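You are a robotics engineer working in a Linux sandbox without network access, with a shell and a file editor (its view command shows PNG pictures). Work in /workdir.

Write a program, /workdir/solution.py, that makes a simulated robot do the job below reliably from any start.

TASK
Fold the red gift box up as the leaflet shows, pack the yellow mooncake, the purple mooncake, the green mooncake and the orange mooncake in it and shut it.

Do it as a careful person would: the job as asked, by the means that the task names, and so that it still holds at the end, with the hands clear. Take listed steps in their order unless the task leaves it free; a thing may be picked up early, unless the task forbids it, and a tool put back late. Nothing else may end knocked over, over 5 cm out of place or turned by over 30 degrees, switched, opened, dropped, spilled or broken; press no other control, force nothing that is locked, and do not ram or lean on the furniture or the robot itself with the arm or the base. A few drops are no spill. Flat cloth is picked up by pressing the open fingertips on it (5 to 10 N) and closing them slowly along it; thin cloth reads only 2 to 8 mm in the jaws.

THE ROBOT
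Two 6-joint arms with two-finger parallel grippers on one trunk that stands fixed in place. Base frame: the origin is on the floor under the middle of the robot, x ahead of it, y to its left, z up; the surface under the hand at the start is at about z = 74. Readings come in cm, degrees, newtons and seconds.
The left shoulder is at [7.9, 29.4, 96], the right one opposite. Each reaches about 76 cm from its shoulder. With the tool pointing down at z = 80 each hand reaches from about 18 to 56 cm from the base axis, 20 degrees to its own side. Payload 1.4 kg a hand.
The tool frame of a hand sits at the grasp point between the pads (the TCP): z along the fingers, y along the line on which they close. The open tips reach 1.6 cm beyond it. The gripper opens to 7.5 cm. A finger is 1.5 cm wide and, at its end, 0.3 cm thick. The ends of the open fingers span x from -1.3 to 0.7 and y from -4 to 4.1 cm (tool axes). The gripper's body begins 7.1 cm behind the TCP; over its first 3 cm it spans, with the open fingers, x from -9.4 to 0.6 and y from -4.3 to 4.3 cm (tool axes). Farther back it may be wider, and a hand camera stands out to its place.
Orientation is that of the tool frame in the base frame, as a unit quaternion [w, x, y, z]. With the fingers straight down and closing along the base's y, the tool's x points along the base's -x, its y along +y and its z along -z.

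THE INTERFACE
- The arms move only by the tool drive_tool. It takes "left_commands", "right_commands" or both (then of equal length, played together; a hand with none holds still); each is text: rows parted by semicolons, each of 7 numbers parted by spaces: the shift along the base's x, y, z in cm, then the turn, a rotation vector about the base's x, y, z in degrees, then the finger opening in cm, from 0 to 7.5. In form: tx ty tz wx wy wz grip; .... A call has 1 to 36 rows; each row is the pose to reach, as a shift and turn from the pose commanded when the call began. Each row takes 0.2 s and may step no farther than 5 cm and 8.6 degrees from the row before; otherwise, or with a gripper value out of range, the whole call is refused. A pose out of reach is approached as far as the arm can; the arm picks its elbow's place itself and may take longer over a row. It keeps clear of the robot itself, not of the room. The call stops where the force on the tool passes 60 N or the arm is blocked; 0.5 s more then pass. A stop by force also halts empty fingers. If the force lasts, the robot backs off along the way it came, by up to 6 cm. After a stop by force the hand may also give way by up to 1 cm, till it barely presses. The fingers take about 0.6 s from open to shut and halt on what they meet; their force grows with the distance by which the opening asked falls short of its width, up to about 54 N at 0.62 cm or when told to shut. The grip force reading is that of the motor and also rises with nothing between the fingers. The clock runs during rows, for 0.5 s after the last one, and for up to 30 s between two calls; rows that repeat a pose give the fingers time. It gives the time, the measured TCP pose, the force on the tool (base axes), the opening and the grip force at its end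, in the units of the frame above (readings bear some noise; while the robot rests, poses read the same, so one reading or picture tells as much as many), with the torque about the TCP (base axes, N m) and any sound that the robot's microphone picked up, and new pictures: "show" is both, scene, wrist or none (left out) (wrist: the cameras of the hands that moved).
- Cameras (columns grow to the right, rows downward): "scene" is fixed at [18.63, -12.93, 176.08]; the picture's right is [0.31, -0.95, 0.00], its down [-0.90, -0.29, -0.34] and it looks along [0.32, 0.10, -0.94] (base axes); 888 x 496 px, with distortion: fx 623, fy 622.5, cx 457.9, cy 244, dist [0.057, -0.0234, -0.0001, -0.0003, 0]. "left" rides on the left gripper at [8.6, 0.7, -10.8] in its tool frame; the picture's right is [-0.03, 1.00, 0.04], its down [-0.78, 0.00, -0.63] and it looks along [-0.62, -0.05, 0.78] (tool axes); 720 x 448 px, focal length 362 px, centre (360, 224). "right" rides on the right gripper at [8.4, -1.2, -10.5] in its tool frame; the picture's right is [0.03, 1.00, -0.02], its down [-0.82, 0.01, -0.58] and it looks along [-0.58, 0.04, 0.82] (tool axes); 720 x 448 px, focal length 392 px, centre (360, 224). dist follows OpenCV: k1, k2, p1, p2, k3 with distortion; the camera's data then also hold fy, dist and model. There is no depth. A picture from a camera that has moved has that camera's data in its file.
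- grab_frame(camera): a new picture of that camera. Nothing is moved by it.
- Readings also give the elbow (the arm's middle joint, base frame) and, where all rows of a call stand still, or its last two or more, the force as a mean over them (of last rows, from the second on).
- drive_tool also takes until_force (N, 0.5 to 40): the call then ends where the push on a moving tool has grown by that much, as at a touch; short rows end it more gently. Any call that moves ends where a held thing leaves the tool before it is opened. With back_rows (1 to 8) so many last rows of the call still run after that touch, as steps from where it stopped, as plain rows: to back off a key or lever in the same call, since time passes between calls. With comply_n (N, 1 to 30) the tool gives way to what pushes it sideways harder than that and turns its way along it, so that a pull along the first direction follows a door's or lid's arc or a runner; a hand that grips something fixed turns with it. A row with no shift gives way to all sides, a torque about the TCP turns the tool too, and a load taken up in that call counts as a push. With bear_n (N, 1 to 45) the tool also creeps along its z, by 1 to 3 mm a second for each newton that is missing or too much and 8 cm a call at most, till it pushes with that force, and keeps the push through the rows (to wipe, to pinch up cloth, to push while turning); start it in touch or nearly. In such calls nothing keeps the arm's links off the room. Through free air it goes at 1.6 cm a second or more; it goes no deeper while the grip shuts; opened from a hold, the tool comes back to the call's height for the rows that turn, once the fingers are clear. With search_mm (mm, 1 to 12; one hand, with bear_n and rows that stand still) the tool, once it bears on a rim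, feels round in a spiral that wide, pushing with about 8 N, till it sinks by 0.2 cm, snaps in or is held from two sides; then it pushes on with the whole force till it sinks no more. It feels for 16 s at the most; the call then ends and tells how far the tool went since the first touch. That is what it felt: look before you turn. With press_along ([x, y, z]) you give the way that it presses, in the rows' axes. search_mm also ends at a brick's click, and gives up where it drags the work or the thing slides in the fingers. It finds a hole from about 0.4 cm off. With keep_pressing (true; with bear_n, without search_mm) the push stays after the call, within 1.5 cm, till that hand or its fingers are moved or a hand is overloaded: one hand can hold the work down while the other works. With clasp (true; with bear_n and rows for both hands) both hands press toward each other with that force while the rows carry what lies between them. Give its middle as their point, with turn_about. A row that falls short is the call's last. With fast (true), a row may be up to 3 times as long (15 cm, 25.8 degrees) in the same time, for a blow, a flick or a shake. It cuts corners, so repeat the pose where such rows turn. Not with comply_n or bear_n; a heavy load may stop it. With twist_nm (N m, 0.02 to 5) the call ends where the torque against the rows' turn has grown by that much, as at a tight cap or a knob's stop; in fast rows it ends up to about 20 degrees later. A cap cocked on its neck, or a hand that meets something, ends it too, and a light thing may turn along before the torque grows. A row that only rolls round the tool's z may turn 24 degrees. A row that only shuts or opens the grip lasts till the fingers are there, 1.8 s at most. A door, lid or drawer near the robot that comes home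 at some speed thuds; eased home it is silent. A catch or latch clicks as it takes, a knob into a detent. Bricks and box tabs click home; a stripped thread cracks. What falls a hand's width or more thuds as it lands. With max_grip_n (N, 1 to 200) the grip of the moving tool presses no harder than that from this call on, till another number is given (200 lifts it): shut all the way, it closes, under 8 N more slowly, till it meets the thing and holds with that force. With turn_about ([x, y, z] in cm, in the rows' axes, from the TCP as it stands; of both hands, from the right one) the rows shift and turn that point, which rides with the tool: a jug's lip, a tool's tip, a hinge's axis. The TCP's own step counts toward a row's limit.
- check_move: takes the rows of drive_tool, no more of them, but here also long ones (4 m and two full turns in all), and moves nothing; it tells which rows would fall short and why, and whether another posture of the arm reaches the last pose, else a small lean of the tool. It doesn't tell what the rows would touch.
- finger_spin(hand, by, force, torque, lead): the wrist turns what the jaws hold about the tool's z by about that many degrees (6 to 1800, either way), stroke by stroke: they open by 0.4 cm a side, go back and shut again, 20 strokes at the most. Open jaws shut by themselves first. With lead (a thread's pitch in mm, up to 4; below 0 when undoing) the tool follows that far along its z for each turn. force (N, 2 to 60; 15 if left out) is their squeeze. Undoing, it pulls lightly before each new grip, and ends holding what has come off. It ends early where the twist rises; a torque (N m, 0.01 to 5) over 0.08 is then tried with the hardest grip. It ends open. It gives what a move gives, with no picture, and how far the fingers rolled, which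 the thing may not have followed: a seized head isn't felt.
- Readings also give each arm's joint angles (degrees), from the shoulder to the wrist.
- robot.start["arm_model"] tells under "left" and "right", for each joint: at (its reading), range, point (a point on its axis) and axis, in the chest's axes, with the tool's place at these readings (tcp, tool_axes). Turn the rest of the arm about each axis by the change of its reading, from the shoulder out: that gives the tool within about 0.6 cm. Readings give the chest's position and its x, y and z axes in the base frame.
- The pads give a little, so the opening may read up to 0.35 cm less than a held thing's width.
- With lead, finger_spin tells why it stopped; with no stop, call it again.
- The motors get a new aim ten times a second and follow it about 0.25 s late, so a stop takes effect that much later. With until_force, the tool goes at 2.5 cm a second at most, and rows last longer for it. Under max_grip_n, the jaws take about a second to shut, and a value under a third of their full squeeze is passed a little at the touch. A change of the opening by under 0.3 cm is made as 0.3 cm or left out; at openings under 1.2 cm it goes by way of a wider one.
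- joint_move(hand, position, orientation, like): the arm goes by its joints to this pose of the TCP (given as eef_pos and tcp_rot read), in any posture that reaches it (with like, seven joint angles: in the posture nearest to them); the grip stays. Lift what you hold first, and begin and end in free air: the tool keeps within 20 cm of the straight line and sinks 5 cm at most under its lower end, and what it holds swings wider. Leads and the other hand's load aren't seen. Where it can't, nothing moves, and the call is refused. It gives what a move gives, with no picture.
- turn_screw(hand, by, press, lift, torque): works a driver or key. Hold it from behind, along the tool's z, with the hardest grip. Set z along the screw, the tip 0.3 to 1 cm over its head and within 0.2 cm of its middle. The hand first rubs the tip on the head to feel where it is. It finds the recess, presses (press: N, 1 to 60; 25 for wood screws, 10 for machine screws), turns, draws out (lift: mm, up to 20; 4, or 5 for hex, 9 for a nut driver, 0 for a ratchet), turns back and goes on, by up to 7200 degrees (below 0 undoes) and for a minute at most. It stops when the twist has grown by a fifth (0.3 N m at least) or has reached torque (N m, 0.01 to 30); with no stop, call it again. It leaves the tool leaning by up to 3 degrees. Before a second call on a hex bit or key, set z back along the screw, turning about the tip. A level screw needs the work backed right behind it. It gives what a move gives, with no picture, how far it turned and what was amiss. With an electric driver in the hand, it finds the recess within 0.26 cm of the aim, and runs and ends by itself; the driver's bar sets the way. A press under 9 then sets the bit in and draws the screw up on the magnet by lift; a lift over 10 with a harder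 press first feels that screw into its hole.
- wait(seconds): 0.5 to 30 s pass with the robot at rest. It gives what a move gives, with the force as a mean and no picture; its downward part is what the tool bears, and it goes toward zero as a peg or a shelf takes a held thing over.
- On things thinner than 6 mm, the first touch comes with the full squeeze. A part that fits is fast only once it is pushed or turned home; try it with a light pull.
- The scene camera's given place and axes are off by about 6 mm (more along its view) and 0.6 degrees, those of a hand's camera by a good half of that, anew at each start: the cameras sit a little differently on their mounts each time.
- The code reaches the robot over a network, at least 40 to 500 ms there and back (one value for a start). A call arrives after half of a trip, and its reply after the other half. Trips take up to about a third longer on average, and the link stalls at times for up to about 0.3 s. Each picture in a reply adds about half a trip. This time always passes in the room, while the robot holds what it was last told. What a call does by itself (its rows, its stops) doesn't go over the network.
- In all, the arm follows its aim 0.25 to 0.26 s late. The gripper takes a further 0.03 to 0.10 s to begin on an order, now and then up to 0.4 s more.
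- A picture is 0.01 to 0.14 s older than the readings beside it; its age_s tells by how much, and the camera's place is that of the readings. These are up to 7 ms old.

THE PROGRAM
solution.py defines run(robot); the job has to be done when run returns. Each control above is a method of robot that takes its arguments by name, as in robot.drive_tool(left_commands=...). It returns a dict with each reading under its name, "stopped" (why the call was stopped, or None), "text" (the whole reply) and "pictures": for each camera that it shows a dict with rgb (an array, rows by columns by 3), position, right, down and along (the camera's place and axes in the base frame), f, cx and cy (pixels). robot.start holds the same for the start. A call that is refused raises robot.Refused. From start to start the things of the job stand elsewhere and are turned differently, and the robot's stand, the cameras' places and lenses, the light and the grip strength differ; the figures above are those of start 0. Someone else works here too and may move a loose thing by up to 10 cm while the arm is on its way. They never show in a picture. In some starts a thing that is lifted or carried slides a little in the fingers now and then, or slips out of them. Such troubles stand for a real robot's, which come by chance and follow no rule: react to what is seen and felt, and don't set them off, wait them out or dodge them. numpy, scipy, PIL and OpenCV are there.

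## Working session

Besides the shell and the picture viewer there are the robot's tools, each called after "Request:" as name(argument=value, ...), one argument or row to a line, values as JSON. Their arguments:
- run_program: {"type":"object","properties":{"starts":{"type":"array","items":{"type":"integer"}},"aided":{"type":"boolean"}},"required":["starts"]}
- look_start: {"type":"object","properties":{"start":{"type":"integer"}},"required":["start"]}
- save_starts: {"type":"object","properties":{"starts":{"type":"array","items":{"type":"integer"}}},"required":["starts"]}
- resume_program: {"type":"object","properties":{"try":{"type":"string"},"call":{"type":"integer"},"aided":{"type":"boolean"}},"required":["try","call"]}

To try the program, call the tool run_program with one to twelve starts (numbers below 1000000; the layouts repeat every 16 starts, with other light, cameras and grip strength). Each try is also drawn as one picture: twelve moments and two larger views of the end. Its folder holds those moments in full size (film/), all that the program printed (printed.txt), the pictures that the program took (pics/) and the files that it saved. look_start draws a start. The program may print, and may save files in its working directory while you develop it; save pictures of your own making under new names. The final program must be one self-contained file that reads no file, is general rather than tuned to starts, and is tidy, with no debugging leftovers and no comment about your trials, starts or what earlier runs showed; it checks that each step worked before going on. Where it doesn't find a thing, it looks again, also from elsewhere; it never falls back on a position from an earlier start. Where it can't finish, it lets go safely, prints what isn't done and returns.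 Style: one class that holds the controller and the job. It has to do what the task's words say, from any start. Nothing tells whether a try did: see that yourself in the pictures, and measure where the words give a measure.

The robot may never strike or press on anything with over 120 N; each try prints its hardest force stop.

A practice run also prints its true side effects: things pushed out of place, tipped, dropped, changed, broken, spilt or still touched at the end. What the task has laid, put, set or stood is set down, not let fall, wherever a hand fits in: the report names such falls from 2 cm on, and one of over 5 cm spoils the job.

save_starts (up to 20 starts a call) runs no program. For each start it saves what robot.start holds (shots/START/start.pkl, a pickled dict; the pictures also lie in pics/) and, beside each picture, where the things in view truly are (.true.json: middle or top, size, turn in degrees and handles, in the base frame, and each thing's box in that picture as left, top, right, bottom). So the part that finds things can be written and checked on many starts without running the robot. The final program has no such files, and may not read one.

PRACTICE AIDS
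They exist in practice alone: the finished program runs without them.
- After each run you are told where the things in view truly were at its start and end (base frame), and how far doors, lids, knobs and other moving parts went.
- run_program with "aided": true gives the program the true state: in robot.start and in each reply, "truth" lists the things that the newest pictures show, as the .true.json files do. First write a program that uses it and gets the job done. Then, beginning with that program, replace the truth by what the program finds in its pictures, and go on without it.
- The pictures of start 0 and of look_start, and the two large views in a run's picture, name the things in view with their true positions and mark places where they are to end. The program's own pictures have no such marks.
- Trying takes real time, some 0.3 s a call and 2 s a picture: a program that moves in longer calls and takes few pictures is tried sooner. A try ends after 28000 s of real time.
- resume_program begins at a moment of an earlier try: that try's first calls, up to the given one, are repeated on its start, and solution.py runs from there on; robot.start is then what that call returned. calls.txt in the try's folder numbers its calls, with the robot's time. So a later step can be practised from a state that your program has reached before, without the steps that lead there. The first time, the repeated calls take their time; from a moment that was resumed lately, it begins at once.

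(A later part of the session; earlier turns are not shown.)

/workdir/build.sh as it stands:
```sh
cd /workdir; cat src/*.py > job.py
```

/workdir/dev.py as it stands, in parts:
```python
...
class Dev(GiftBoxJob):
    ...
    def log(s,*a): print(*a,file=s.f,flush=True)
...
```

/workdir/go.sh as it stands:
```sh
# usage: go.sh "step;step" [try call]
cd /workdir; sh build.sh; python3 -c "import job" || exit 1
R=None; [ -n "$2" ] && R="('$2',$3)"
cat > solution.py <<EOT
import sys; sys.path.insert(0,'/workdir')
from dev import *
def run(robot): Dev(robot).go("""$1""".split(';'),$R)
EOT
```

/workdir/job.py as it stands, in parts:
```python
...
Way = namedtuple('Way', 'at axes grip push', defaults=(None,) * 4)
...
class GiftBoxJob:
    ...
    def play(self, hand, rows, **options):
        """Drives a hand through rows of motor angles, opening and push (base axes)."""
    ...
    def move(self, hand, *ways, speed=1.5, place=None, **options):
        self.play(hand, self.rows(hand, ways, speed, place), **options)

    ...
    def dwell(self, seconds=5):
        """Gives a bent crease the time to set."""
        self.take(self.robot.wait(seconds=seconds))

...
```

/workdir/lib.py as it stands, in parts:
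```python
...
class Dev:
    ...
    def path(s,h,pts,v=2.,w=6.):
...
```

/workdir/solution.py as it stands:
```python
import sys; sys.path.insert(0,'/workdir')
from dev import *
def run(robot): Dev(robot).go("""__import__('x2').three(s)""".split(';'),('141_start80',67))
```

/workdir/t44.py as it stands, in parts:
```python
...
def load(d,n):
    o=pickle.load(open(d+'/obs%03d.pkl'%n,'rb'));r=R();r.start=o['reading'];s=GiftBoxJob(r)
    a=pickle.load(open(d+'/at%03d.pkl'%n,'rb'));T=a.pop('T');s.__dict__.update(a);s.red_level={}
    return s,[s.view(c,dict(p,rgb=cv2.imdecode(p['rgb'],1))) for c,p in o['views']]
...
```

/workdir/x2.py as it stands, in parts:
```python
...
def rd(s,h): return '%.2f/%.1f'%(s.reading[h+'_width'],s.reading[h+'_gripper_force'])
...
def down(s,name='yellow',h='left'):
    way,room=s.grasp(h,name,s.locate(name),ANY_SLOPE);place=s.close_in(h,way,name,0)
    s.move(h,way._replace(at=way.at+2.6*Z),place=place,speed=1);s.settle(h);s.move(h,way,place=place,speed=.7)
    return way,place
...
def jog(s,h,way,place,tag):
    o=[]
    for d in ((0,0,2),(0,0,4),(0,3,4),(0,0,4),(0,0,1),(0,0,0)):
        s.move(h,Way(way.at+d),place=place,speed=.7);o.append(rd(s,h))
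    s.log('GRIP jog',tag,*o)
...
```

Request:
resume_program(
  try="141_start80",
  call=67,
  aided=true,
)

```text
start 80: the program ran to its end; ended at 360 s after 131 calls; force stops 0; side effects: moon red bean broken; picture: runs/145_start80/film.png
truly, at the start (base frame, cm): red gift box middle [41.1, 4.8, 74.2], turned -88.0 degrees; yellow mooncake middle [48.2, 31.4, 75.2], turned -49.0 degrees; red gift box inside top [41.5, 4.8, 74.3], turned -88.0 degrees; purple mooncake middle [59.1, -26.0, 75.2], turned -62.0 degrees; green mooncake middle [50.7, 41.9, 75.2], turned 158.0 degrees; orange mooncake middle [30.7, -20.9, 75.2], turned 83.0 degrees; red gift box right front ear middle [32.0, -7.8, 74.2], turned to -0.0 degrees (shut 90.0, open 0.0); red gift box right outer wall middle [41.5, -8.2, 74.2], turned to 0.0 degrees (shut 90.0, open 0.0); red gift box right wall top middle [41.6, -11.7, 74.2], turned to 0.0 degrees (shut 90.0, open 0.0); red gift box right inner wall middle [41.7, -15.1, 74.2], turned to 0.0 degrees (shut 90.0, open 0.0); red gift box front wall middle [31.6, 4.5, 74.2], turned to 0.0 degrees (shut 90.0, open 0.0); red gift box left front ear middle [31.3, 16.9, 74.2], turned to -0.0 degrees (shut 90.0, open 0.0); red gift box left wall top middle [40.6, 21.3, 74.2], turned to 0.0 degrees (shut 90.0, open 0.0); red gift box left inner wall middle [40.5, 24.7, 74.2], turned to 0.0 degrees (shut 90.0, open 0.0); red gift box left outer wall middle [40.7, 17.8, 74.2], turned to 0.0 degrees (shut 90.0, open 0.0); red gift box right back ear middle [50.9, -7.3, 74.2], turned to 0.0 degrees (shut 90.0, open 0.0)
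truly, at the end (base frame, cm): red gift box middle [41.1, 4.8, 74.2], turned -88.0 degrees; yellow mooncake middle [48.2, 31.4, 75.2], turned -49.0 degrees; red gift box inside top [41.5, 4.8, 74.3], turned -88.0 degrees; purple mooncake middle [47.9, -34.4, 75.2], turned -96.0 degrees; green mooncake middle [50.7, 41.9, 75.2], turned 158.0 degrees; orange mooncake middle [30.7, -20.9, 75.2], turned 83.0 degrees; red gift box left inner wall middle [40.5, 24.7, 74.2], turned to 0.0 degrees (shut 90.0, open 0.0); red gift box left wall top middle [40.6, 21.3, 74.2], turned to 0.0 degrees (shut 90.0, open 0.0); red gift box left outer wall middle [40.7, 17.8, 74.2], turned to 0.0 degrees (shut 90.0, open 0.0); red gift box left front ear middle [31.3, 16.9, 74.2], turned to -0.0 degrees (shut 90.0, open 0.0); red gift box left back ear middle [50.1, 17.4, 74.2], turned to 0.0 degrees (shut 90.0, open 0.0); red gift box right inner wall middle [41.7, -15.1, 74.2], turned to 0.0 degrees (shut 90.0, open 0.0); red gift box right wall top middle [41.6, -11.7, 74.2], turned to 0.0 degrees (shut 90.0, open 0.0); red gift box left lid wing middle [59.8, 16.4, 74.2], turned to 0.0 degrees (shut 90.0, open 0.0); red gift box right outer wall middle [41.5, -8.2, 74.2], turned to 0.0 degrees (shut 90.0, open 0.0); red gift box right front ear middle [32.0, -7.8, 74.2], turned to -0.0 degrees (shut 90.0, open 0.0)
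truly, parts that move: red gift box right front ear turns from 90 (shut) to 0 (open) degrees: -0 at the start, -0 to -0 on the way, -0 at the end; red gift box right outer wall turns from 90 (shut) to 0 (open) degrees: 0 at the start, 0 to 0 on the way, 0 at the end; red gift box right wall top turns from 90 (shut) to 0 (open) degrees: 0 at the start, 0 to 0 on the way, 0 at the end; red gift box right inner wall turns from 90 (shut) to 0 (open) degrees: 0 at the start, 0 to 0 on the way, 0 at the end; red gift box front wall turns from 90 (shut) to 0 (open) degrees: 0 at the start, 0 to 0 on the way, 0 at the end; red gift box left front ear turns from 90 (shut) to 0 (open) degrees: -0 at the start, -0 to -0 on the way, -0 at the end; red gift box left wall top turns from 90 (shut) to 0 (open) degrees: 0 at the start, 0 to 0 on the way, 0 at the end; red gift box left inner wall turns from 90 (shut) to 0 (open) degrees: 0 at the start, 0 to 0 on the way, 0 at the end
```

```bash
cd /workdir && grep "GRIP\|crack\|EXC\|!!" runs/$(ls runs | tail -1)/log.txt | cut -c1-300 | head -20
```

```text
GRIP 0.4 2 2 4 -4 -1 2 -5 -2 0 3 5 -1 1 4 6 0 2
GRIP 0.32 2 2 4 -4 -1 2 -5 -2 0 3 5 -1 1 4 6 0 2
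GRIP 0.7 2 2 4 -4 -1 2 -5 -2 0 3 5 -1 1 4 6 0 2
GRIP 0.7 1 1 4 -4 -1 2 -5 -2 0 3 2 -4 -2 1 3 -4 -2
GRIP 1 2 2 1 -6 -4 -1 1 4 -3 0 2 5 -2 1 3 -4 -2
GRIP 1 4 4 1 -6 -4 -1 1 4 -3 0 2 5 -2 1 3 -4 -2
GRIP sep 0.4 1/1 4/-6 -3/-4 0/-1 2/1 -5/4 -3/-3 0/0 2/2 5/5
GRIP sep 0.7 2/1 5/-6 -2/-4 1/-1 3/1 -4/4 -2/-3 1/0 3/2 6/5
GRIP t: 360.2 | left_eef_pos: [40.28, 30.37, 86.65] | left_tcp_rot: [0.18, 0.008, 0.983, 0.024] | left_wrist_force: [1.8, 0.4, -0.2] | left_mean force: [2.63, 0.19, -0.18] | left_torque: [-0.04, -0.01, -0.01] | left_width: 5.27 | left_gripper_force: 0.0 | left_joint angles: [0.9, 11.6, 0.0, 118.6, 2
```

```bash
cd /workdir && cat >> x2.py <<'E'
def four(s):
  for name,h,d,n in (('yellow','left',.4,2),('green','left',.7,2),('orange','right',.4,4)):
    way,place=down(s,name,h)
    s.play(h,[(s.aim[h],6.2,s.push[h])]*2,max_grip_n=200);o=[]
    for w in np.arange(5.39,4.9,-.02):
        s.play(h,[(s.aim[h],g,s.push[h]) for g in [w+d]*2+[w]*n]);o.append('%.2f:%s'%(w,rd(s,h)))
        if s.reading[h+'_gripper_force']>9: break
    s.log('GRIP',name,*o);o=[]
    for i in range(4): s.dwell(2);o.append(rd(s,h))
    s.log('GRIP hold',*o);jog(s,h,way,place,'pos');o=[]
    for w in np.arange(5.31,4.8,-.047):
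        s.play(h,[(s.aim[h],g,s.push[h]) for g in [w+d]*2+[w]*n]);o.append('%.2f:%s'%(w,rd(s,h)))
        if s.reading[h+'_gripper_force']>3: break
    s.log('GRIP after',*o)
    s.move(h,Way(grip=7.5));s.move(h,Way(way.at+5*Z),place=place)
E
sh go.sh "__import__('x2').four(s)" 141_start80 67
```

```text
(no output)
```

Request:
resume_program(
  try="141_start80",
  call=67,
  aided=true,
)

```text
start 80: the program ran to its end; ended at 475 s after 181 calls; force stops 0; side effects: moon lotus broken; moon red bean broken; moon five nut broken; moon date broken; picture: runs/146_start80/film.png
truly, at the start (base frame, cm): red gift box middle [41.1, 4.8, 74.2], turned -88.0 degrees; yellow mooncake middle [48.2, 31.4, 75.2], turned -49.0 degrees; red gift box inside top [41.5, 4.8, 74.3], turned -88.0 degrees; purple mooncake middle [59.1, -26.0, 75.2], turned -62.0 degrees; green mooncake middle [50.7, 41.9, 75.2], turned 158.0 degrees; orange mooncake middle [30.7, -20.9, 75.2], turned 83.0 degrees; red gift box right front ear middle [32.0, -7.8, 74.2], turned to -0.0 degrees (shut 90.0, open 0.0); red gift box right outer wall middle [41.5, -8.2, 74.2], turned to 0.0 degrees (shut 90.0, open 0.0); red gift box right wall top middle [41.6, -11.7, 74.2], turned to 0.0 degrees (shut 90.0, open 0.0); red gift box right inner wall middle [41.7, -15.1, 74.2], turned to 0.0 degrees (shut 90.0, open 0.0); red gift box front wall middle [31.6, 4.5, 74.2], turned to 0.0 degrees (shut 90.0, open 0.0); red gift box left front ear middle [31.3, 16.9, 74.2], turned to -0.0 degrees (shut 90.0, open 0.0); red gift box left wall top middle [40.6, 21.3, 74.2], turned to 0.0 degrees (shut 90.0, open 0.0); red gift box left inner wall middle [40.5, 24.7, 74.2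], turned to 0.0 degrees (shut 90.0, open 0.0); red gift box left outer wall middle [40.7, 17.8, 74.2], turned to 0.0 degrees (shut 90.0, open 0.0); red gift box right back ear middle [50.9, -7.3, 74.2], turned to 0.0 degrees (shut 90.0, open 0.0)
truly, at the end (base frame, cm): red gift box middle [41.1, 4.8, 74.2], turned -88.0 degrees; yellow mooncake middle [48.2, 31.9, 75.2], turned -48.0 degrees; red gift box inside top [41.5, 4.8, 74.3], turned -88.0 degrees; purple mooncake middle [47.9, -34.4, 75.2], turned -96.0 degrees; green mooncake middle [50.6, 42.0, 75.2], turned 157.0 degrees; orange mooncake middle [30.9, -20.8, 75.2], turned 83.0 degrees; red gift box right inner wall middle [41.7, -15.1, 74.2], turned to 0.0 degrees (shut 90.0, open 0.0); red gift box right front ear middle [32.0, -7.8, 74.2], turned to -0.0 degrees (shut 90.0, open 0.0); red gift box right wall top middle [41.6, -11.7, 74.2], turned to 0.0 degrees (shut 90.0, open 0.0); red gift box right outer wall middle [41.5, -8.2, 74.2], turned to 0.0 degrees (shut 90.0, open 0.0); red gift box left inner wall middle [40.5, 24.7, 74.2], turned to 0.0 degrees (shut 90.0, open 0.0); red gift box left wall top middle [40.6, 21.3, 74.2], turned to 0.0 degrees (shut 90.0, open 0.0); red gift box left back ear middle [50.1, 17.4, 74.2], turned to 0.0 degrees (shut 90.0, open 0.0); red gift box right back ear middle [50.9, -7.3, 74.2], turned to 0.0 degrees (shut 90.0, open 0.0); red gift box left outer wall middle [40.7, 17.8, 74.2], turned to 0.0 degrees (shut 90.0, open 0.0); red gift box front wall middle [31.6, 4.5, 74.2], turned to 0.0 degrees (shut 90.0, open 0.0)
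truly, parts that move: red gift box right front ear turns from 90 (shut) to 0 (open) degrees: -0 at the start, -0 to -0 on the way, -0 at the end; red gift box right outer wall turns from 90 (shut) to 0 (open) degrees: 0 at the start, 0 to 0 on the way, 0 at the end; red gift box right wall top turns from 90 (shut) to 0 (open) degrees: 0 at the start, 0 to 0 on the way, 0 at the end; red gift box right inner wall turns from 90 (shut) to 0 (open) degrees: 0 at the start, 0 to 0 on the way, 0 at the end; red gift box front wall turns from 90 (shut) to 0 (open) degrees: 0 at the start, 0 to 0 on the way, 0 at the end; red gift box left front ear turns from 90 (shut) to 0 (open) degrees: -0 at the start, -0 to -0 on the way, -0 at the end; red gift box left wall top turns from 90 (shut) to 0 (open) degrees: 0 at the start, 0 to 0 on the way, 0 at the end; red gift box left inner wall turns from 90 (shut) to 0 (open) degrees: 0 at the start, 0 to 0 on the way, 0 at the end
```

```bash
cd /workdir && grep "GRIP\|crack\|EXC\|!!" runs/$(ls runs | tail -1)/log.txt | cut -c1-420 | head -20
```

```text
   !! {'heard': 'crack'}
GRIP yellow 5.39:5.39/0.0 5.37:5.39/0.1 5.35:5.30/0.5 5.33:5.30/0.0 5.31:5.30/0.1 5.29:5.30/0.0 5.27:5.30/0.0 5.25:5.24/2.8 5.23:5.12/5.9 5.21:5.24/2.5 5.19:5.21/2.4 5.17:5.08/7.1 5.15:5.02/7.5 5.13:5.18/2.4 5.11:5.12/2.8 5.09:4.99/6.9 5.07:4.96/6.9 5.05:5.05/2.5 5.03:4.93/7.1 5.01:5.02/2.9 4.99:4.90/7.6 4.97:4.87/7.8 4.95:4.84/8.1 4.93:4.80/7.6 4.91:4.90/2.5
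GRIP hold 4.90/2.3 4.90/2.6 4.90/2.6 4.90/2.1
GRIP jog pos 4.93/3.3 4.93/2.7 4.93/2.9 4.93/2.8 4.93/2.3 4.93/3.0
GRIP after 5.31:5.33/0.0 5.26:5.21/0.1 5.22:5.21/0.0 5.17:5.21/0.1 5.12:5.12/0.1 5.08:5.12/0.1 5.03:5.02/0.1 4.98:5.02/0.0 4.93:4.93/0.9 4.89:4.80/7.6
   !! {'heard': 'crack'}
GRIP green 5.39:5.39/0.1 5.37:5.39/0.1 5.35:5.30/0.5 5.33:5.30/0.6 5.31:5.30/0.7 5.29:5.30/0.1 5.27:5.33/0.0 5.25:5.24/1.9 5.23:5.21/0.1 5.21:5.21/0.2 5.19:5.21/0.0 5.17:5.21/0.0 5.15:5.12/0.1 5.13:5.12/0.2 5.11:5.12/0.0 5.09:5.12/0.0 5.07:5.12/0.1 5.05:5.02/0.1 5.03:5.02/0.2 5.01:5.02/0.1 4.99:5.02/0.1 4.97:5.02/0.1 4.95:4.90/0.1 4.93:4.90/0.0 4.91:4.90/0.3
GRIP hold 4.90/0.1 4.90/0.0 4.90/0.1 4.90/0.0
GRIP jog pos 4.90/0.2 4.90/0.0 4.90/0.0 4.90/0.1 4.90/0.5 4.90/0.0
GRIP after 5.31:5.30/0.0 5.26:5.30/0.1 5.22:5.21/0.1 5.17:5.21/0.1 5.12:5.12/0.1 5.08:5.12/0.0 5.03:5.02/0.1 4.98:5.02/0.1 4.93:4.90/0.0 4.89:4.90/0.1 4.84:4.80/0.0
   !! {'heard': 'crack'}
GRIP orange 5.39:5.39/0.3 5.37:5.39/0.1 5.35:5.39/0.1 5.33:5.30/0.8 5.31:5.30/0.9 5.29:5.30/0.8 5.27:5.30/0.3 5.25:5.24/1.6 5.23:5.21/0.0 5.21:5.21/0.1 5.19:5.21/0.1 5.17:5.21/0.0 5.15:5.12/0.1 5.13:5.12/0.1 5.11:5.12/0.1 5.09:5.12/0.0 5.07:5.12/0.1 5.05:5.02/0.0 5.03:5.02/0.1 5.01:5.02/0.0 4.99:5.02/0.0 4.97:5.02/0.1 4.95:4.93/0.1 4.93:4.93/0.0 4.91:4.93/0.0
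GRIP hold 4.93/0.1 4.93/0.0 4.93/0.1 4.93/0.0
GRIP jog pos 4.93/0.0 4.93/0.1 4.93/0.1 4.93/0.1 4.93/0.5 4.90/0.0
GRIP after 5.31:5.30/0.0 5.26:5.30/0.0 5.22:5.21/0.1 5.17:5.21/0.1 5.12:5.12/0.0 5.08:5.12/0.0 5.03:4.99/0.0 4.98:4.99/0.0 4.93:4.90/0.0 4.89:4.90/0.0 4.84:4.80/0.2
```

```bash
cd /workdir && grep -A1 "crack" runs/146_start80/log.txt | cut -c1-100; grep " jog " runs/146_start80/log.txt | grep -v GRIP | cut -c1-110 | awk 'NR%6==2'; grep " one " runs/142_start80/log.txt | cut -c1-110; python3 - <<'E'
import pickle,glob,sys,numpy as np,re
sys.path.insert(0,'.')
import job
for d in sorted(glob.glob('runs/141*')+glob.glob('runs/137*')+glob.glob('runs/140*')):
    o=[]
    for f in sorted(glob.glob(d+'/at*.pkl'),key=lambda f:int(re.findall(r'at(\d+)',f)[0])):
        s=pickle.load(open(f,'rb'))
        if len(s['sizes_seen'])>=4:
            T=[e['size'] for k,e in s['T'].items() if 'cake' in k];e=round(s['cake_size']-T[0][0],2)
            if not o or o[-1]!=e: o.append(e)
    print(d[5:],{tuple(t) for t in T},*o)
E
```

```text
   !! {'heard': 'crack'}
 104 four l 7.7,26.8,0.8 e -0.1,0.0,-0.3 w4.8  arm:-0.8 
--
   !! {'heard': 'crack'}
 146 four l 10.5,37.3,1.0 e 0.1,0.1,0.0 w5.2  arm:-1.1 
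--
   !! {'heard': 'crack'}
 209 four r -11.2,25.1,0.5 e -0.2,-0.0,-0.1 w5.2  arm:-0.7 
 111 jog l 7.8,26.8,5.0 e -0.0,-0.0,-0.1 w4.9   yel(48.1 31.5 79.3 -49 t0)
 168 jog l 10.5,37.2,5.2 e 0.1,0.0,0.3 w4.9   
 231 jog r -10.9,25.1,4.8 e 0.1,-0.0,0.1 w4.9   
 155 one l 7.3,27.1,1.8 e -0.5,0.1,-0.0 w4.9  arm:-0.8 
 160 one l 7.6,27.0,0.8 e -0.2,0.1,0.0 w4.9  arm:-1.0 
137_start65 {(5.4, 5.4, 2.3)} 0.06 0.07 0.06 0.05
137_start66 {(5.7, 5.7, 2.4)} -0.0 0.01 0.03 0.01 -0.01 0.0 -0.02
137_start67 {(5.6, 5.6, 2.5)} 0.06 0.1 0.07 0.03 0.02 0.01 0.02
137_start70 {(5.3, 5.3, 2.2)} 0.07 0.12 0.09 0.07 0.08 0.07
137_start71 {(5.8, 5.8, 2.3)} 0.11 0.12 0.11 0.1 0.11
137_start78 {(5.8, 5.8, 2.5)} 0.03 0.05 0.06 0.05 0.04
140_start65 {(5.4, 5.4, 2.3)} 0.04 0.06 0.05 0.06 0.05 0.04
140_start8 {(5.2, 5.2, 2.5)} 0.1 0.13 -0.05
141_start24 {(5.2, 5.2, 2.5)} 0.1 0.14 -0.12 -0.13 -0.12
141_start8 {(5.2, 5.2, 2.5)} 0.11 0.16 0.11 0.16
141_start80 {(5.3, 5.3, 2.4)} 0.0 0.01 0.03
141_start83 {(5.6, 5.6, 2.5)} -0.03 0.01 -0.01 -0.03 -0.04 -0.05
141_start84 {(5.3, 5.3, 2.4)} -0.04 -0.01 0.0 -0.01 0.0 0.01
141_start85 {(5.8, 5.8, 2.4)} 0.03 0.04 0.05 0.04 0.03 0.02 0.01 0.02
141_start89 {(5.5, 5.5, 2.3)} 0.03 0.02 0.04 0.02 0.03 0.04 0.02
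141_start90 {(5.2, 5.2, 2.2)} 0.06
141_start91 {(5.4, 5.4, 2.3)} -0.0 0.02 0.01 0.02 0.03
141_start92 {(5.3, 5.3, 2.5)} 0.03 0.06 0.08 0.05 0.04 0.03 0.01 0.02
141_start93 {(5.4, 5.4, 2.6)} 0.03 0.02 -0.0 -0.01
141_start95 {(5.8, 5.8, 2.6)} -0.03 -0.02 -0.03 -0.04 -0.03 -0.04
```

```bash
cd /workdir && cat >> x2.py <<'E'
def rd(s,h): return '%.2f/%.1f'%(s.reading[h+'_width'],s.reading[h+'_gripper_force'])+'!'*('crack' in str(s.reading.get('heard')))
def five(s):
  rng=np.random.default_rng(1)
  for name,h,d,n,lim in (('green','left',.4,2,1),('orange','right',.4,2,4),('yellow','left',.7,2,2)):
    way,place=down(s,name,h)
    s.play(h,[(s.aim[h],6.2,s.push[h])]*2,max_grip_n=200);o=[]
    for w in np.arange(5.37,5.16,-.02):
        t=s.reading['t'];s.play(h,[(s.aim[h],g,s.push[h]) for g in [w+d]*2+[w]*n]);o.append('%.2f:%s(%.1f)'%(w,rd(s,h),s.reading['t']-t))
        if '!' in o[-1]: break
    s.log('GRIP',name,*o);o=[]
    for i in range(24):
        s.play(h,[(s.aim[h],7.5 if i%2 else rng.uniform(5.8,7),s.push[h])]);t=s.reading['t']
        s.play(h,[(s.aim[h],0,s.push[h])],max_grip_n=lim);a=rd(s,h);s.dwell(.5);b=rd(s,h)
        o.append(a if a[:4]==b[:4] else a+'>'+b)
    s.log('GRIP lim',lim,*o)
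    s.move(h,Way(grip=7.5));s.move(h,Way(way.at+5*Z),place=place)
E
sh go.sh "__import__('x2').five(s)" 141_start80 67
```

```text
(no output)
```

Request:
resume_program(
  try="141_start80",
  call=67,
  aided=true,
)

```text
start 80: the program ran to its end; ended at 692 s after 289 calls; force stops 0; side effects: moon lotus broken; moon red bean broken; moon five nut broken; moon date broken; picture: runs/147_start80/film.png
truly, at the start (base frame, cm): red gift box middle [41.1, 4.8, 74.2], turned -88.0 degrees; yellow mooncake middle [48.2, 31.4, 75.2], turned -49.0 degrees; red gift box inside top [41.5, 4.8, 74.3], turned -88.0 degrees; purple mooncake middle [59.1, -26.0, 75.2], turned -62.0 degrees; green mooncake middle [50.7, 41.9, 75.2], turned 158.0 degrees; orange mooncake middle [30.7, -20.9, 75.2], turned 83.0 degrees; red gift box right front ear middle [32.0, -7.8, 74.2], turned to -0.0 degrees (shut 90.0, open 0.0); red gift box right outer wall middle [41.5, -8.2, 74.2], turned to 0.0 degrees (shut 90.0, open 0.0); red gift box right wall top middle [41.6, -11.7, 74.2], turned to 0.0 degrees (shut 90.0, open 0.0); red gift box right inner wall middle [41.7, -15.1, 74.2], turned to 0.0 degrees (shut 90.0, open 0.0); red gift box front wall middle [31.6, 4.5, 74.2], turned to 0.0 degrees (shut 90.0, open 0.0); red gift box left front ear middle [31.3, 16.9, 74.2], turned to -0.0 degrees (shut 90.0, open 0.0); red gift box left wall top middle [40.6, 21.3, 74.2], turned to 0.0 degrees (shut 90.0, open 0.0); red gift box left inner wall middle [40.5, 24.7, 74.2], turned to 0.0 degrees (shut 90.0, open 0.0); red gift box left outer wall middle [40.7, 17.8, 74.2], turned to 0.0 degrees (shut 90.0, open 0.0); red gift box right back ear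 middle [50.9, -7.3, 74.2], turned to 0.0 degrees (shut 90.0, open 0.0)
truly, at the end (base frame, cm): red gift box middle [41.1, 4.8, 74.2], turned -88.0 degrees; yellow mooncake middle [48.3, 31.5, 75.2], turned -48.0 degrees; red gift box inside top [41.5, 4.8, 74.3], turned -88.0 degrees; purple mooncake middle [47.9, -34.4, 75.2], turned -96.0 degrees; green mooncake middle [50.5, 42.0, 75.2], turned 158.0 degrees; orange mooncake middle [31.1, -20.8, 75.2], turned 84.0 degrees; red gift box left inner wall middle [40.5, 24.7, 74.2], turned to 0.0 degrees (shut 90.0, open 0.0); red gift box right inner wall middle [41.7, -15.1, 74.2], turned to 0.0 degrees (shut 90.0, open 0.0); red gift box left wall top middle [40.6, 21.3, 74.2], turned to 0.0 degrees (shut 90.0, open 0.0); red gift box right front ear middle [32.0, -7.8, 74.2], turned to -0.0 degrees (shut 90.0, open 0.0); red gift box left back ear middle [50.1, 17.4, 74.2], turned to 0.0 degrees (shut 90.0, open 0.0); red gift box right wall top middle [41.6, -11.7, 74.2], turned to 0.0 degrees (shut 90.0, open 0.0); red gift box left outer wall middle [40.7, 17.8, 74.2], turned to 0.0 degrees (shut 90.0, open 0.0); red gift box right outer wall middle [41.5, -8.2, 74.2], turned to 0.0 degrees (shut 90.0, open 0.0); red gift box left lid wing middle [59.8, 16.4, 74.2], turned to 0.0 degrees (shut 90.0, open 0.0); red gift box left front ear middle [31.3, 16.9, 74.2], turned to -0.0 degrees (shut 90.0, open 0.0)
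truly, parts that move: red gift box right front ear turns from 90 (shut) to 0 (open) degrees: -0 at the start, -0 to -0 on the way, -0 at the end; red gift box right outer wall turns from 90 (shut) to 0 (open) degrees: 0 at the start, 0 to 0 on the way, 0 at the end; red gift box right wall top turns from 90 (shut) to 0 (open) degrees: 0 at the start, 0 to 0 on the way, 0 at the end; red gift box right inner wall turns from 90 (shut) to 0 (open) degrees: 0 at the start, 0 to 0 on the way, 0 at the end; red gift box front wall turns from 90 (shut) to 0 (open) degrees: 0 at the start, 0 to 0 on the way, 0 at the end; red gift box left front ear turns from 90 (shut) to 0 (open) degrees: -0 at the start, -0 to -0 on the way, -0 at the end; red gift box left wall top turns from 90 (shut) to 0 (open) degrees: 0 at the start, 0 to 0 on the way, 0 at the end; red gift box left inner wall turns from 90 (shut) to 0 (open) degrees: 0 at the start, 0 to 0 on the way, 0 at the end
```

```bash
cd /workdir && grep "GRIP\|EXC" runs/$(ls runs | tail -1)/log.txt | cut -c1-420 | head -20
```

```text
GRIP green 5.37:5.39/0.1(1.8) 5.35:5.30/0.1(1.7) 5.33:5.30/0.1(1.7) 5.31:5.30/0.0(1.9) 5.29:5.30/0.0(1.8) 5.27:5.30/0.0(1.9) 5.25:5.27/2.5(1.8) 5.23:5.12/6.1(2.1) 5.21:5.24/1.7(1.9) 5.19:5.05/5.5(1.8) 5.17:5.18/1.5(1.7)
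GRIP lim 1 4.87/13.7>4.34/16.5! 3.72/0.1>3.63/3.8 3.66/1.8 3.63/3.5 3.50/5.5 3.44/4.0 3.44/4.7 3.38/4.2 3.25/16.8>3.16/4.7 3.13/4.5 3.10/4.5 3.07/4.7 2.98/5.3 3.01/3.1 3.04/1.5 3.01/2.9 2.94/4.4 3.01/0.8 2.91/4.8 2.88/4.8 2.88/5.1 2.85/5.1 2.82/5.7 2.82/5.5
GRIP orange 5.37:5.39/0.1(2.1) 5.35:5.39/0.0(1.8) 5.33:5.30/0.4(1.7) 5.31:5.30/0.6(1.8) 5.29:5.33/0.2(1.7) 5.27:5.15/7.2(1.9) 5.25:5.27/1.0(1.8) 5.23:5.24/3.2(1.9) 5.21:5.12/7.7(2.2) 5.19:5.08/7.5(2.1) 5.17:5.18/0.1!(2.4)
GRIP lim 4 4.46/7.9 4.56/2.8 4.50/6.7 4.50/5.8 4.46/7.9 4.53/3.6 4.53/4.3 4.56/2.6 4.50/7.0 4.56/3.5 4.50/7.9 4.56/3.3 4.15/14.9>4.22/4.4 4.25/2.4 4.19/7.2 4.22/3.4 4.09/5.2>4.12/5.2 4.09/7.8 4.15/3.0 4.09/7.9 4.09/6.5 4.09/8.1 4.06/8.7 4.06/7.7
GRIP yellow 5.37:5.39/0.2(2.2) 5.35:5.30/1.1(2.2) 5.33:5.30/0.1(1.9) 5.31:5.33/0.2(2.1) 5.29:5.33/0.1(6.6) 5.27:5.33/0.1(2.4) 5.25:5.24/2.0(2.2) 5.23:5.21/0.0!(2.3)
GRIP lim 2 4.40/17.2>3.97/2.6 3.97/5.1 4.03/2.0 4.00/4.3 3.88/5.9 3.91/2.5 3.94/1.1 3.94/0.9 3.91/3.0 3.94/1.8 3.81/4.0 3.75/20.8>3.63/4.0 3.56/4.9 3.60/2.0 3.50/4.0 3.44/4.6 3.47/2.2 3.38/20.0 3.41/2.2 3.38/6.0 3.38/5.4 3.38/4.4 3.38/4.9 3.32/5.3
```

```bash
cd /workdir; cat src/e_cake.py
```

```text
    # ------------------------------------------------------------------------ the mooncakes

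    def on_table(self, points):
        """Points in the frame of the leaflet, which stands square at the back of the table."""
        return (points - self.leaflet[:3]) @ turn(Z * self.leaflet[3])

    @staticmethod
    def nearer_hand(place):
        return 'left' if place[1] > 0 else 'right'

    def may_be(self, name, square):
        """Whether a square has the hue of this cake and is not known to be another one."""
        lowest, highest = CAKE_HUES[name]
        return lowest < square.hue < highest and self.apart(square.place, self.cakes_but(name)) > 4

    @staticmethod
    def apart(place, others):
        return min((np.linalg.norm(place[:2] - other[:2]) for other in others), default=np.inf)

    def sight(self, name, view, least):
        """The places on the table that look like this cake in a view."""
        for square in self.squares(view, np.array([40, 0, self.state[2]]), 75, .35, [self.cake_size - .1], range(0, 90, 15)):
            back, side, _ = self.on_table(square.place[:3])
            if (self.table_front - 10 < back < 25 * (abs(side) > LEAFLET_HALF + 5) and abs(side) < TABLE_HALF
                    and square.score > least and self.may_be(name, square)):
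                yield square.place

    def measure(self, view, place, name, leniency):
        """Fits a square block to the edges near a place; gives nothing unless it is this cake."""
        pose, chance = self.camera_pose(self.state, view), np.random.default_rng(0)
        image = np.log(view.picture['rgb'].astype(np.float32) + 15)
        unit = np.array([(x, y, z) for z in (1, 0) for x, y in ((.5, -.5), (.5, .5), (-.5, .5), (-.5, -.5))])
        starts, ends = np.r_[0:8, 0:4], np.array([1, 2, 3, 0, 5, 6, 7, 4, 4, 5, 6, 7])

        def corners(blocks):
            x, y, heading, size, height = blocks.T[..., None]
            u, v = size * unit[:, 0], size * unit[:, 1]
            return np.stack([x + u * cos(heading) - v * sin(heading), y + u * sin(heading) + v * cos(heading),
                             place[2] + height * unit[:, 2]], -1)

        def rate(blocks, reach):
            points = corners(blocks)
            facing = ((points[:, :4] - points[:, [3, 0, 1, 2]]) * (pose[0] - points[:, :4])).sum(2) > 0
            pixels = project(view.picture, pose, points)
            along = pixels[:, ends] - pixels[:, starts]
            length = np.linalg.norm(along, axis=2) + 1e-6
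            normal = (along[..., ::-1] * (reach, -reach) / length[..., None])[:, :, None]
            line = pixels[:, starts, None] + along[:, :, None] * np.linspace(.08, .92, 8)[:, None]
            smooth = cv2.GaussianBlur(image, (0, 0), reach / 2)
            one, other, free = (sample(plane, spots.reshape(len(blocks), -1, 2)).reshape(len(blocks), 12, 8, -1)
                                for plane, spots in ((smooth, line + normal), (smooth, line - normal), (view.free, line)))
            step = ((one - other) * (free > 0)).mean(2)
            step = np.linalg.norm(2 * step - 1.3 * step.mean(2, keepdims=True), axis=2)
            weight = np.c_[facing | True, facing, (facing != np.roll(facing, 1, 1)) / 2]
            return (weight * step / (step + .25)).sum(1) / weight.sum(1)

        blocks = np.c_[place[:2] + chance.uniform(-2.5, 2.5, (9000, 2)), chance.uniform(0, 90, 9000),
                       np.tile((self.cake_size, CAKE_HEIGHT), (9000, 1))]
        for reach in (5, 4, 3, 2.5, 2, 1.6, 1.4, 1.2):
            scores = rate(blocks, reach)
            best = blocks[np.argsort(-scores)[:int(3 * reach ** 2)]]
            blocks = best[chance.integers(len(best), size=1500)] + chance.normal(size=(1500, 5)) * (1, 1, 15, .8, .4) * reach / 30
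            blocks[:, 3:] = np.clip(blocks[:, 3:], (4.9, 2.1), (6.2, 2.8))
        x, y, heading, size, _ = best[0]
        place = np.array([x, y, place[2], place[3] + wrap(heading - place[3], 90)])
        hue, saturation = self.top_tint(view, place)
        square = Square(scores.max(), place, size, hue)
        if square.score > .52 - leniency and saturation > .1 and self.may_be(name, square):
            return square

    def top_tint(self, view, place, front=-2):
        """The colour that shows where the top of a cake would be."""
        spots = np.array([(x, y, CAKE_HEIGHT) for x in np.linspace(front, 2, 9) for y in np.linspace(-2, 2, 9)])
        pixels = project(view.picture, self.camera_pose(self.state, view), spots[None] @ turn(Z * place[3]).T + place[:3])
        return self.tint(view.camera, sample(view.picture['rgb'], pixels))

    def look_at(self, place, aheads=(20, 35, 5, 50, -10, -20), yaws=(0, -40, 40, -80, 80)):
        """A view of a place on the table from above, past the robot's trunk."""
        hand = self.nearer_hand(place)
        frame = np.r_[place[:3], bearing(*(place[:3] - shoulder(hand))[:2])]
        ways = [self.gazing(tool(yaw, ahead), 0 * Z, distance) for distance in (28, 36) for ahead in aheads for yaw in yaws]
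        rays = np.array([self.frame(hand, frame)[1] @ (way.at + way.axes @ EYE) for way in ways])
        gaps = place[0] + rays[:, 0] / rays[:, 2] * (TRUNK[1, 2] - place[2]) - TRUNK[1, 0]
        ways = [way for way, gap in zip(ways, gaps) if gap >= min(3, np.median(gaps))]
        self.travel(hand, self.roomiest(hand, ways, place=frame), frame)
        self.idle.add(hand)
        return self.view(hand)

    def hints(self, name, last, least):
        """Where a cake may be: where it lay last, else where a camera shows it, else where a search finds it."""
        search = [self.leaflet[:3] + turn(Z * self.leaflet[3]) @ (back, k * side, 0)
                  for back, side in ((-33, 34), (-14, 28), (-20, 42), (-33, 10)) for k in (1, -1)]
        yield from last
        yield from self.sight(name, self.view('scene'), least)
        for spot in last + search:
            yield from islice(self.sight(name, self.look_at(spot), least), 2)
            yield from self.sight(name, self.view('scene'), least)

    def locate(self, name):
        """Finds a cake and measures it from close by; a second search goes after fainter signs."""
        last = [self.cakes.pop(name)] if name in self.cakes else []
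        for least, leniency in ((.42, 0), (.28, .05)):
            ruled_out = []
            for hint in self.hints(name, last, least):
                if self.apart(hint, ruled_out) < 2.5:
                    continue
                ruled_out.append(hint)
                cake = (self.measure(self.look_at(hint), hint, name, leniency)
                        or self.measure(self.look_at(hint, yaws=(60, -60, 20)), hint, name, leniency))
                if cake:
                    self.sizes_seen.append(cake.size)
                    self.cakes[name], self.cake_size = cake.place, np.percentile(self.sizes_seen, 25)
                    return cake.place
        raise Unfinished(f'the {name} mooncake is not to be found')

    def grasp(self, hand, name, place, aheads):
        """The best waypoint with the jaws astride a cake, in the cake's frame, and the room that it leaves."""
        things = self.things(name)
        ways = [Way(turn(Z * yaw) @ (min(.3, (25 - ahead) / 30), 0, .7), tool(yaw, ahead), 7.5)
                for ahead in aheads for yaw in (0, 90, -90, 180)]
        return max(((way, round(self.room(hand, way, things, 3.5, place), 1)) for way in ways), key=lambda pair: pair[1])

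    def strain(self, hand, name, place, aheads):
        """How hard it is for a hand to take a cake at a place."""
        return 20 * max(0, .3 - self.grasp(hand, name, place, aheads)[1]) + 3 * (hand != self.nearer_hand(place))

    def close_in(self, hand, way, name, leniency):
        """Brings the jaws over a cake and finds it from there; its size in the picture tells how far off it is."""
        place = self.cakes[name]
        for _ in range(3):
            self.travel(hand, way._replace(at=way.at + 3 * (Z - way.axes[:, 2])), place)
            self.settle(hand)
            self.idle.add(hand)
            view = self.view(hand)
            cake = self.measure(view, place, name, leniency)
            if not cake or abs(cake.place[3] - place[3]) > 10:
                return None
            eye = self.camera_pose(self.state, view)[0]
            aimed, place = place, np.r_[eye + (cake.place[:3] - eye) * self.cake_size / cake.size, cake.place[3]]
            if np.linalg.norm(place[:2] - aimed[:2]) < 1.5:
                return place

    def pick(self, hand, name, aheads):
        """Takes a cake gently and lifts it; tells the hand's pose in the frame of the cake."""
        for leniency in (0, .08, .12, .16, .2):     # in the hand's shadow a cake may hardly stand out from the table
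            way, room = self.grasp(hand, name, self.locate(name), aheads)
            if room < -2:
                break
            place = self.close_in(hand, way, name, leniency)
            if place is None:
                continue
            self.move(hand, way._replace(at=way.at + 2.6 * Z), place=place, speed=1)
            self.settle(hand)
            self.move(hand, way, place=place, speed=.7)
            self.squeeze(hand, CAKE_GRIP)
            self.squeeze(hand, CAKE_GRIP)
            held = Way(*self.tip(hand, place=place))
            self.move(hand, Way(way.at + 4 * Z), place=place, speed=.7)
            if self.holds_cake(hand):
                quarter = turn(-Z * 90 * round(bearing(*held.axes[:2, 1]) / 90 - 1))
                del self.cakes[name]
                self.idle.discard(hand)
                self.carried[hand] = name, held, place
                return Way(quarter @ held.at, quarter @ held.axes)
            self.move(hand, Way(grip=7.5))
        raise Unfinished(f'the {name} mooncake cannot be picked up')

    def holds_cake(self, hand):
        return abs(self.width(hand) - self.cake_size) < .7

    def put(self, hand, held, place, route=((0, 4), (0, .5))):
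        """Sets the cake down by way of points before and above its place; tells whether it was held to the end."""
        name = self.carried[hand][0]
        first, *ways = (held._replace(at=held.at + (x, 0, z)) for x, z in route)
        self.travel(hand, first, place)
        self.settle(hand)
        kept = self.holds_cake(hand)
        if kept:
            for way in ways:
                self.move(hand, way, place=place, speed=.6)
                self.settle(hand)
            self.move(hand, Way(ways[-1].at - (route[-1][1] + .25) * Z), Way(), place=place, speed=.3)
            self.move(hand, Way(grip=self.width(hand) + .9), Way(), Way(), place=place)
            self.move(hand, Way(first.at + Z), place=place, speed=1)
        del self.carried[hand]
        self.move(hand, Way(grip=7.5))
        self.cakes[name] = place
        self.idle.add(hand)
        return kept

    def bother(self, name, place, boxes):
        """How much a cake at this place is in the way, and how hard it is to take up for packing."""
        return 4 * self.intrusion(place, boxes) + max(self.strain(self.nearer_hand(place), name, place, [ahead]) for ahead in SLOPES)

    @staticmethod
    def intrusion(place, boxes):
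        """How far a place lies within the room that the hands need around the box at any of its places."""
        x, y, _ = np.array([(place[:3] - box[:3]) @ turn(Z * box[3]) for box in boxes]).T
        return np.min([np.interp(x, (16, 24), (36, 29)) - np.abs(y), x + 21, 36 - x], 0).max(initial=0)

    def free_spots(self, hand, name, boxes):
        """Places on a hand's side of the table at which a cake may wait, each after its cost."""
        spots = []
        for back, side in np.mgrid[self.table_front + 6:5:2, -54:55:2].reshape(2, -1).T:
            at = self.leaflet[:3] + turn(Z * self.leaflet[3]) @ (back, side, 0)
            out = (at - shoulder(hand))[:2]
            gap = self.apart(at, self.cakes_but(name))
            cost = (8 * max(0, 11 - gap) + (np.linalg.norm(out) - 42) ** 2 / 50 + max(0, abs(side) - 48)
                    + 10 * max(0, self.table_front + 4 + abs(side) / 10 - back))
            if hand == self.nearer_hand(at):
                spots.append((cost, np.r_[at, bearing(*out)]))
        spots.sort(key=lambda spot: spot[0] + 4 * self.intrusion(spot[1], boxes))
        return [(cost + self.bother(name, spot, boxes), spot) for cost, spot in spots[:30]]

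    def set_aside(self, name, boxes):
        """Moves a cake to where it is out of the way and easy to take up again, as long as that gains anything."""
        for _ in range(3):
            start = self.cakes[name] if name in self.cakes else self.locate(name)
            bother = self.bother(name, start, boxes)
            spots = {hand: self.free_spots(hand, name, boxes) if bother > 6 else [] for hand in SIDE}
            choices = [(cost + self.strain(hand, name, start, ANY_SLOPE), hand)
                       for hand in SIDE for cost, _ in sorted(spots[hand], key=lambda spot: spot[0])[:1] if cost + 4 < bother]
            if not choices:
                break
            hand = min(choices)[1]
            held, things = self.pick(hand, name, ANY_SLOPE), self.things()
            _, spot = min(spots[hand], key=lambda spot: spot[0] - 20 * min(.5, self.room(hand, held, things, 3.5, spot[1])))
            self.put(hand, held, spot)
            self.locate(name)
        self.cleared.add(name)

    def lies_at(self, name, place):
        """Looks, from up to three sides, whether the top of this cake, not red card, shows at a place in the box."""
        lowest, highest = CAKE_HUES[name]
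        tints = (self.top_tint(self.look_at(place, (20, 5, 28), [yaw]), place, 0) for yaw in (0, -40, 30))
        return any(lowest < hue < highest and saturation > .2 for hue, saturation in tints)

    def pack(self, name, end, side):
        """Lays a cake into a quarter of the box, as far back as it goes, so that the tuck finds room in front."""
        def strain(hand):
            return self.strain(hand, name, self.cakes[name], [SLOPES[end > 0]])

        if name not in self.cakes or min(map(strain, SIDE)) > 25:
            self.set_aside(name, [self.state[:4]])
        hand = min(SIDE, key=strain)
        held = self.pick(hand, name, [SLOPES[end > 0]])
        size = self.cake_size
        self.expect()
        self.inspect(OTHER[hand], 'front wall')
        x = FLOOR_X - CARD / 2 - size * (1 - end / 2)
        place = np.r_[self.state[:3] + turn(Z * self.state[3]) @ (x, side * (size / 2 + .9), CARD), self.state[3]]
        spare = min(1.1, 2 * (FLOOR_X - CARD / 2 - size))
        route = [(-1.2, WALL + 1.5), (-1.2, .5)] if end > 0 else [(0, WALL + 1.5), (0, 4), (-spare, 3.6), (-spare, .5)]
        if self.put(hand, held, place, route + [(.6, .4)]) and self.lies_at(name, place):
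            self.packed.add(name)
```

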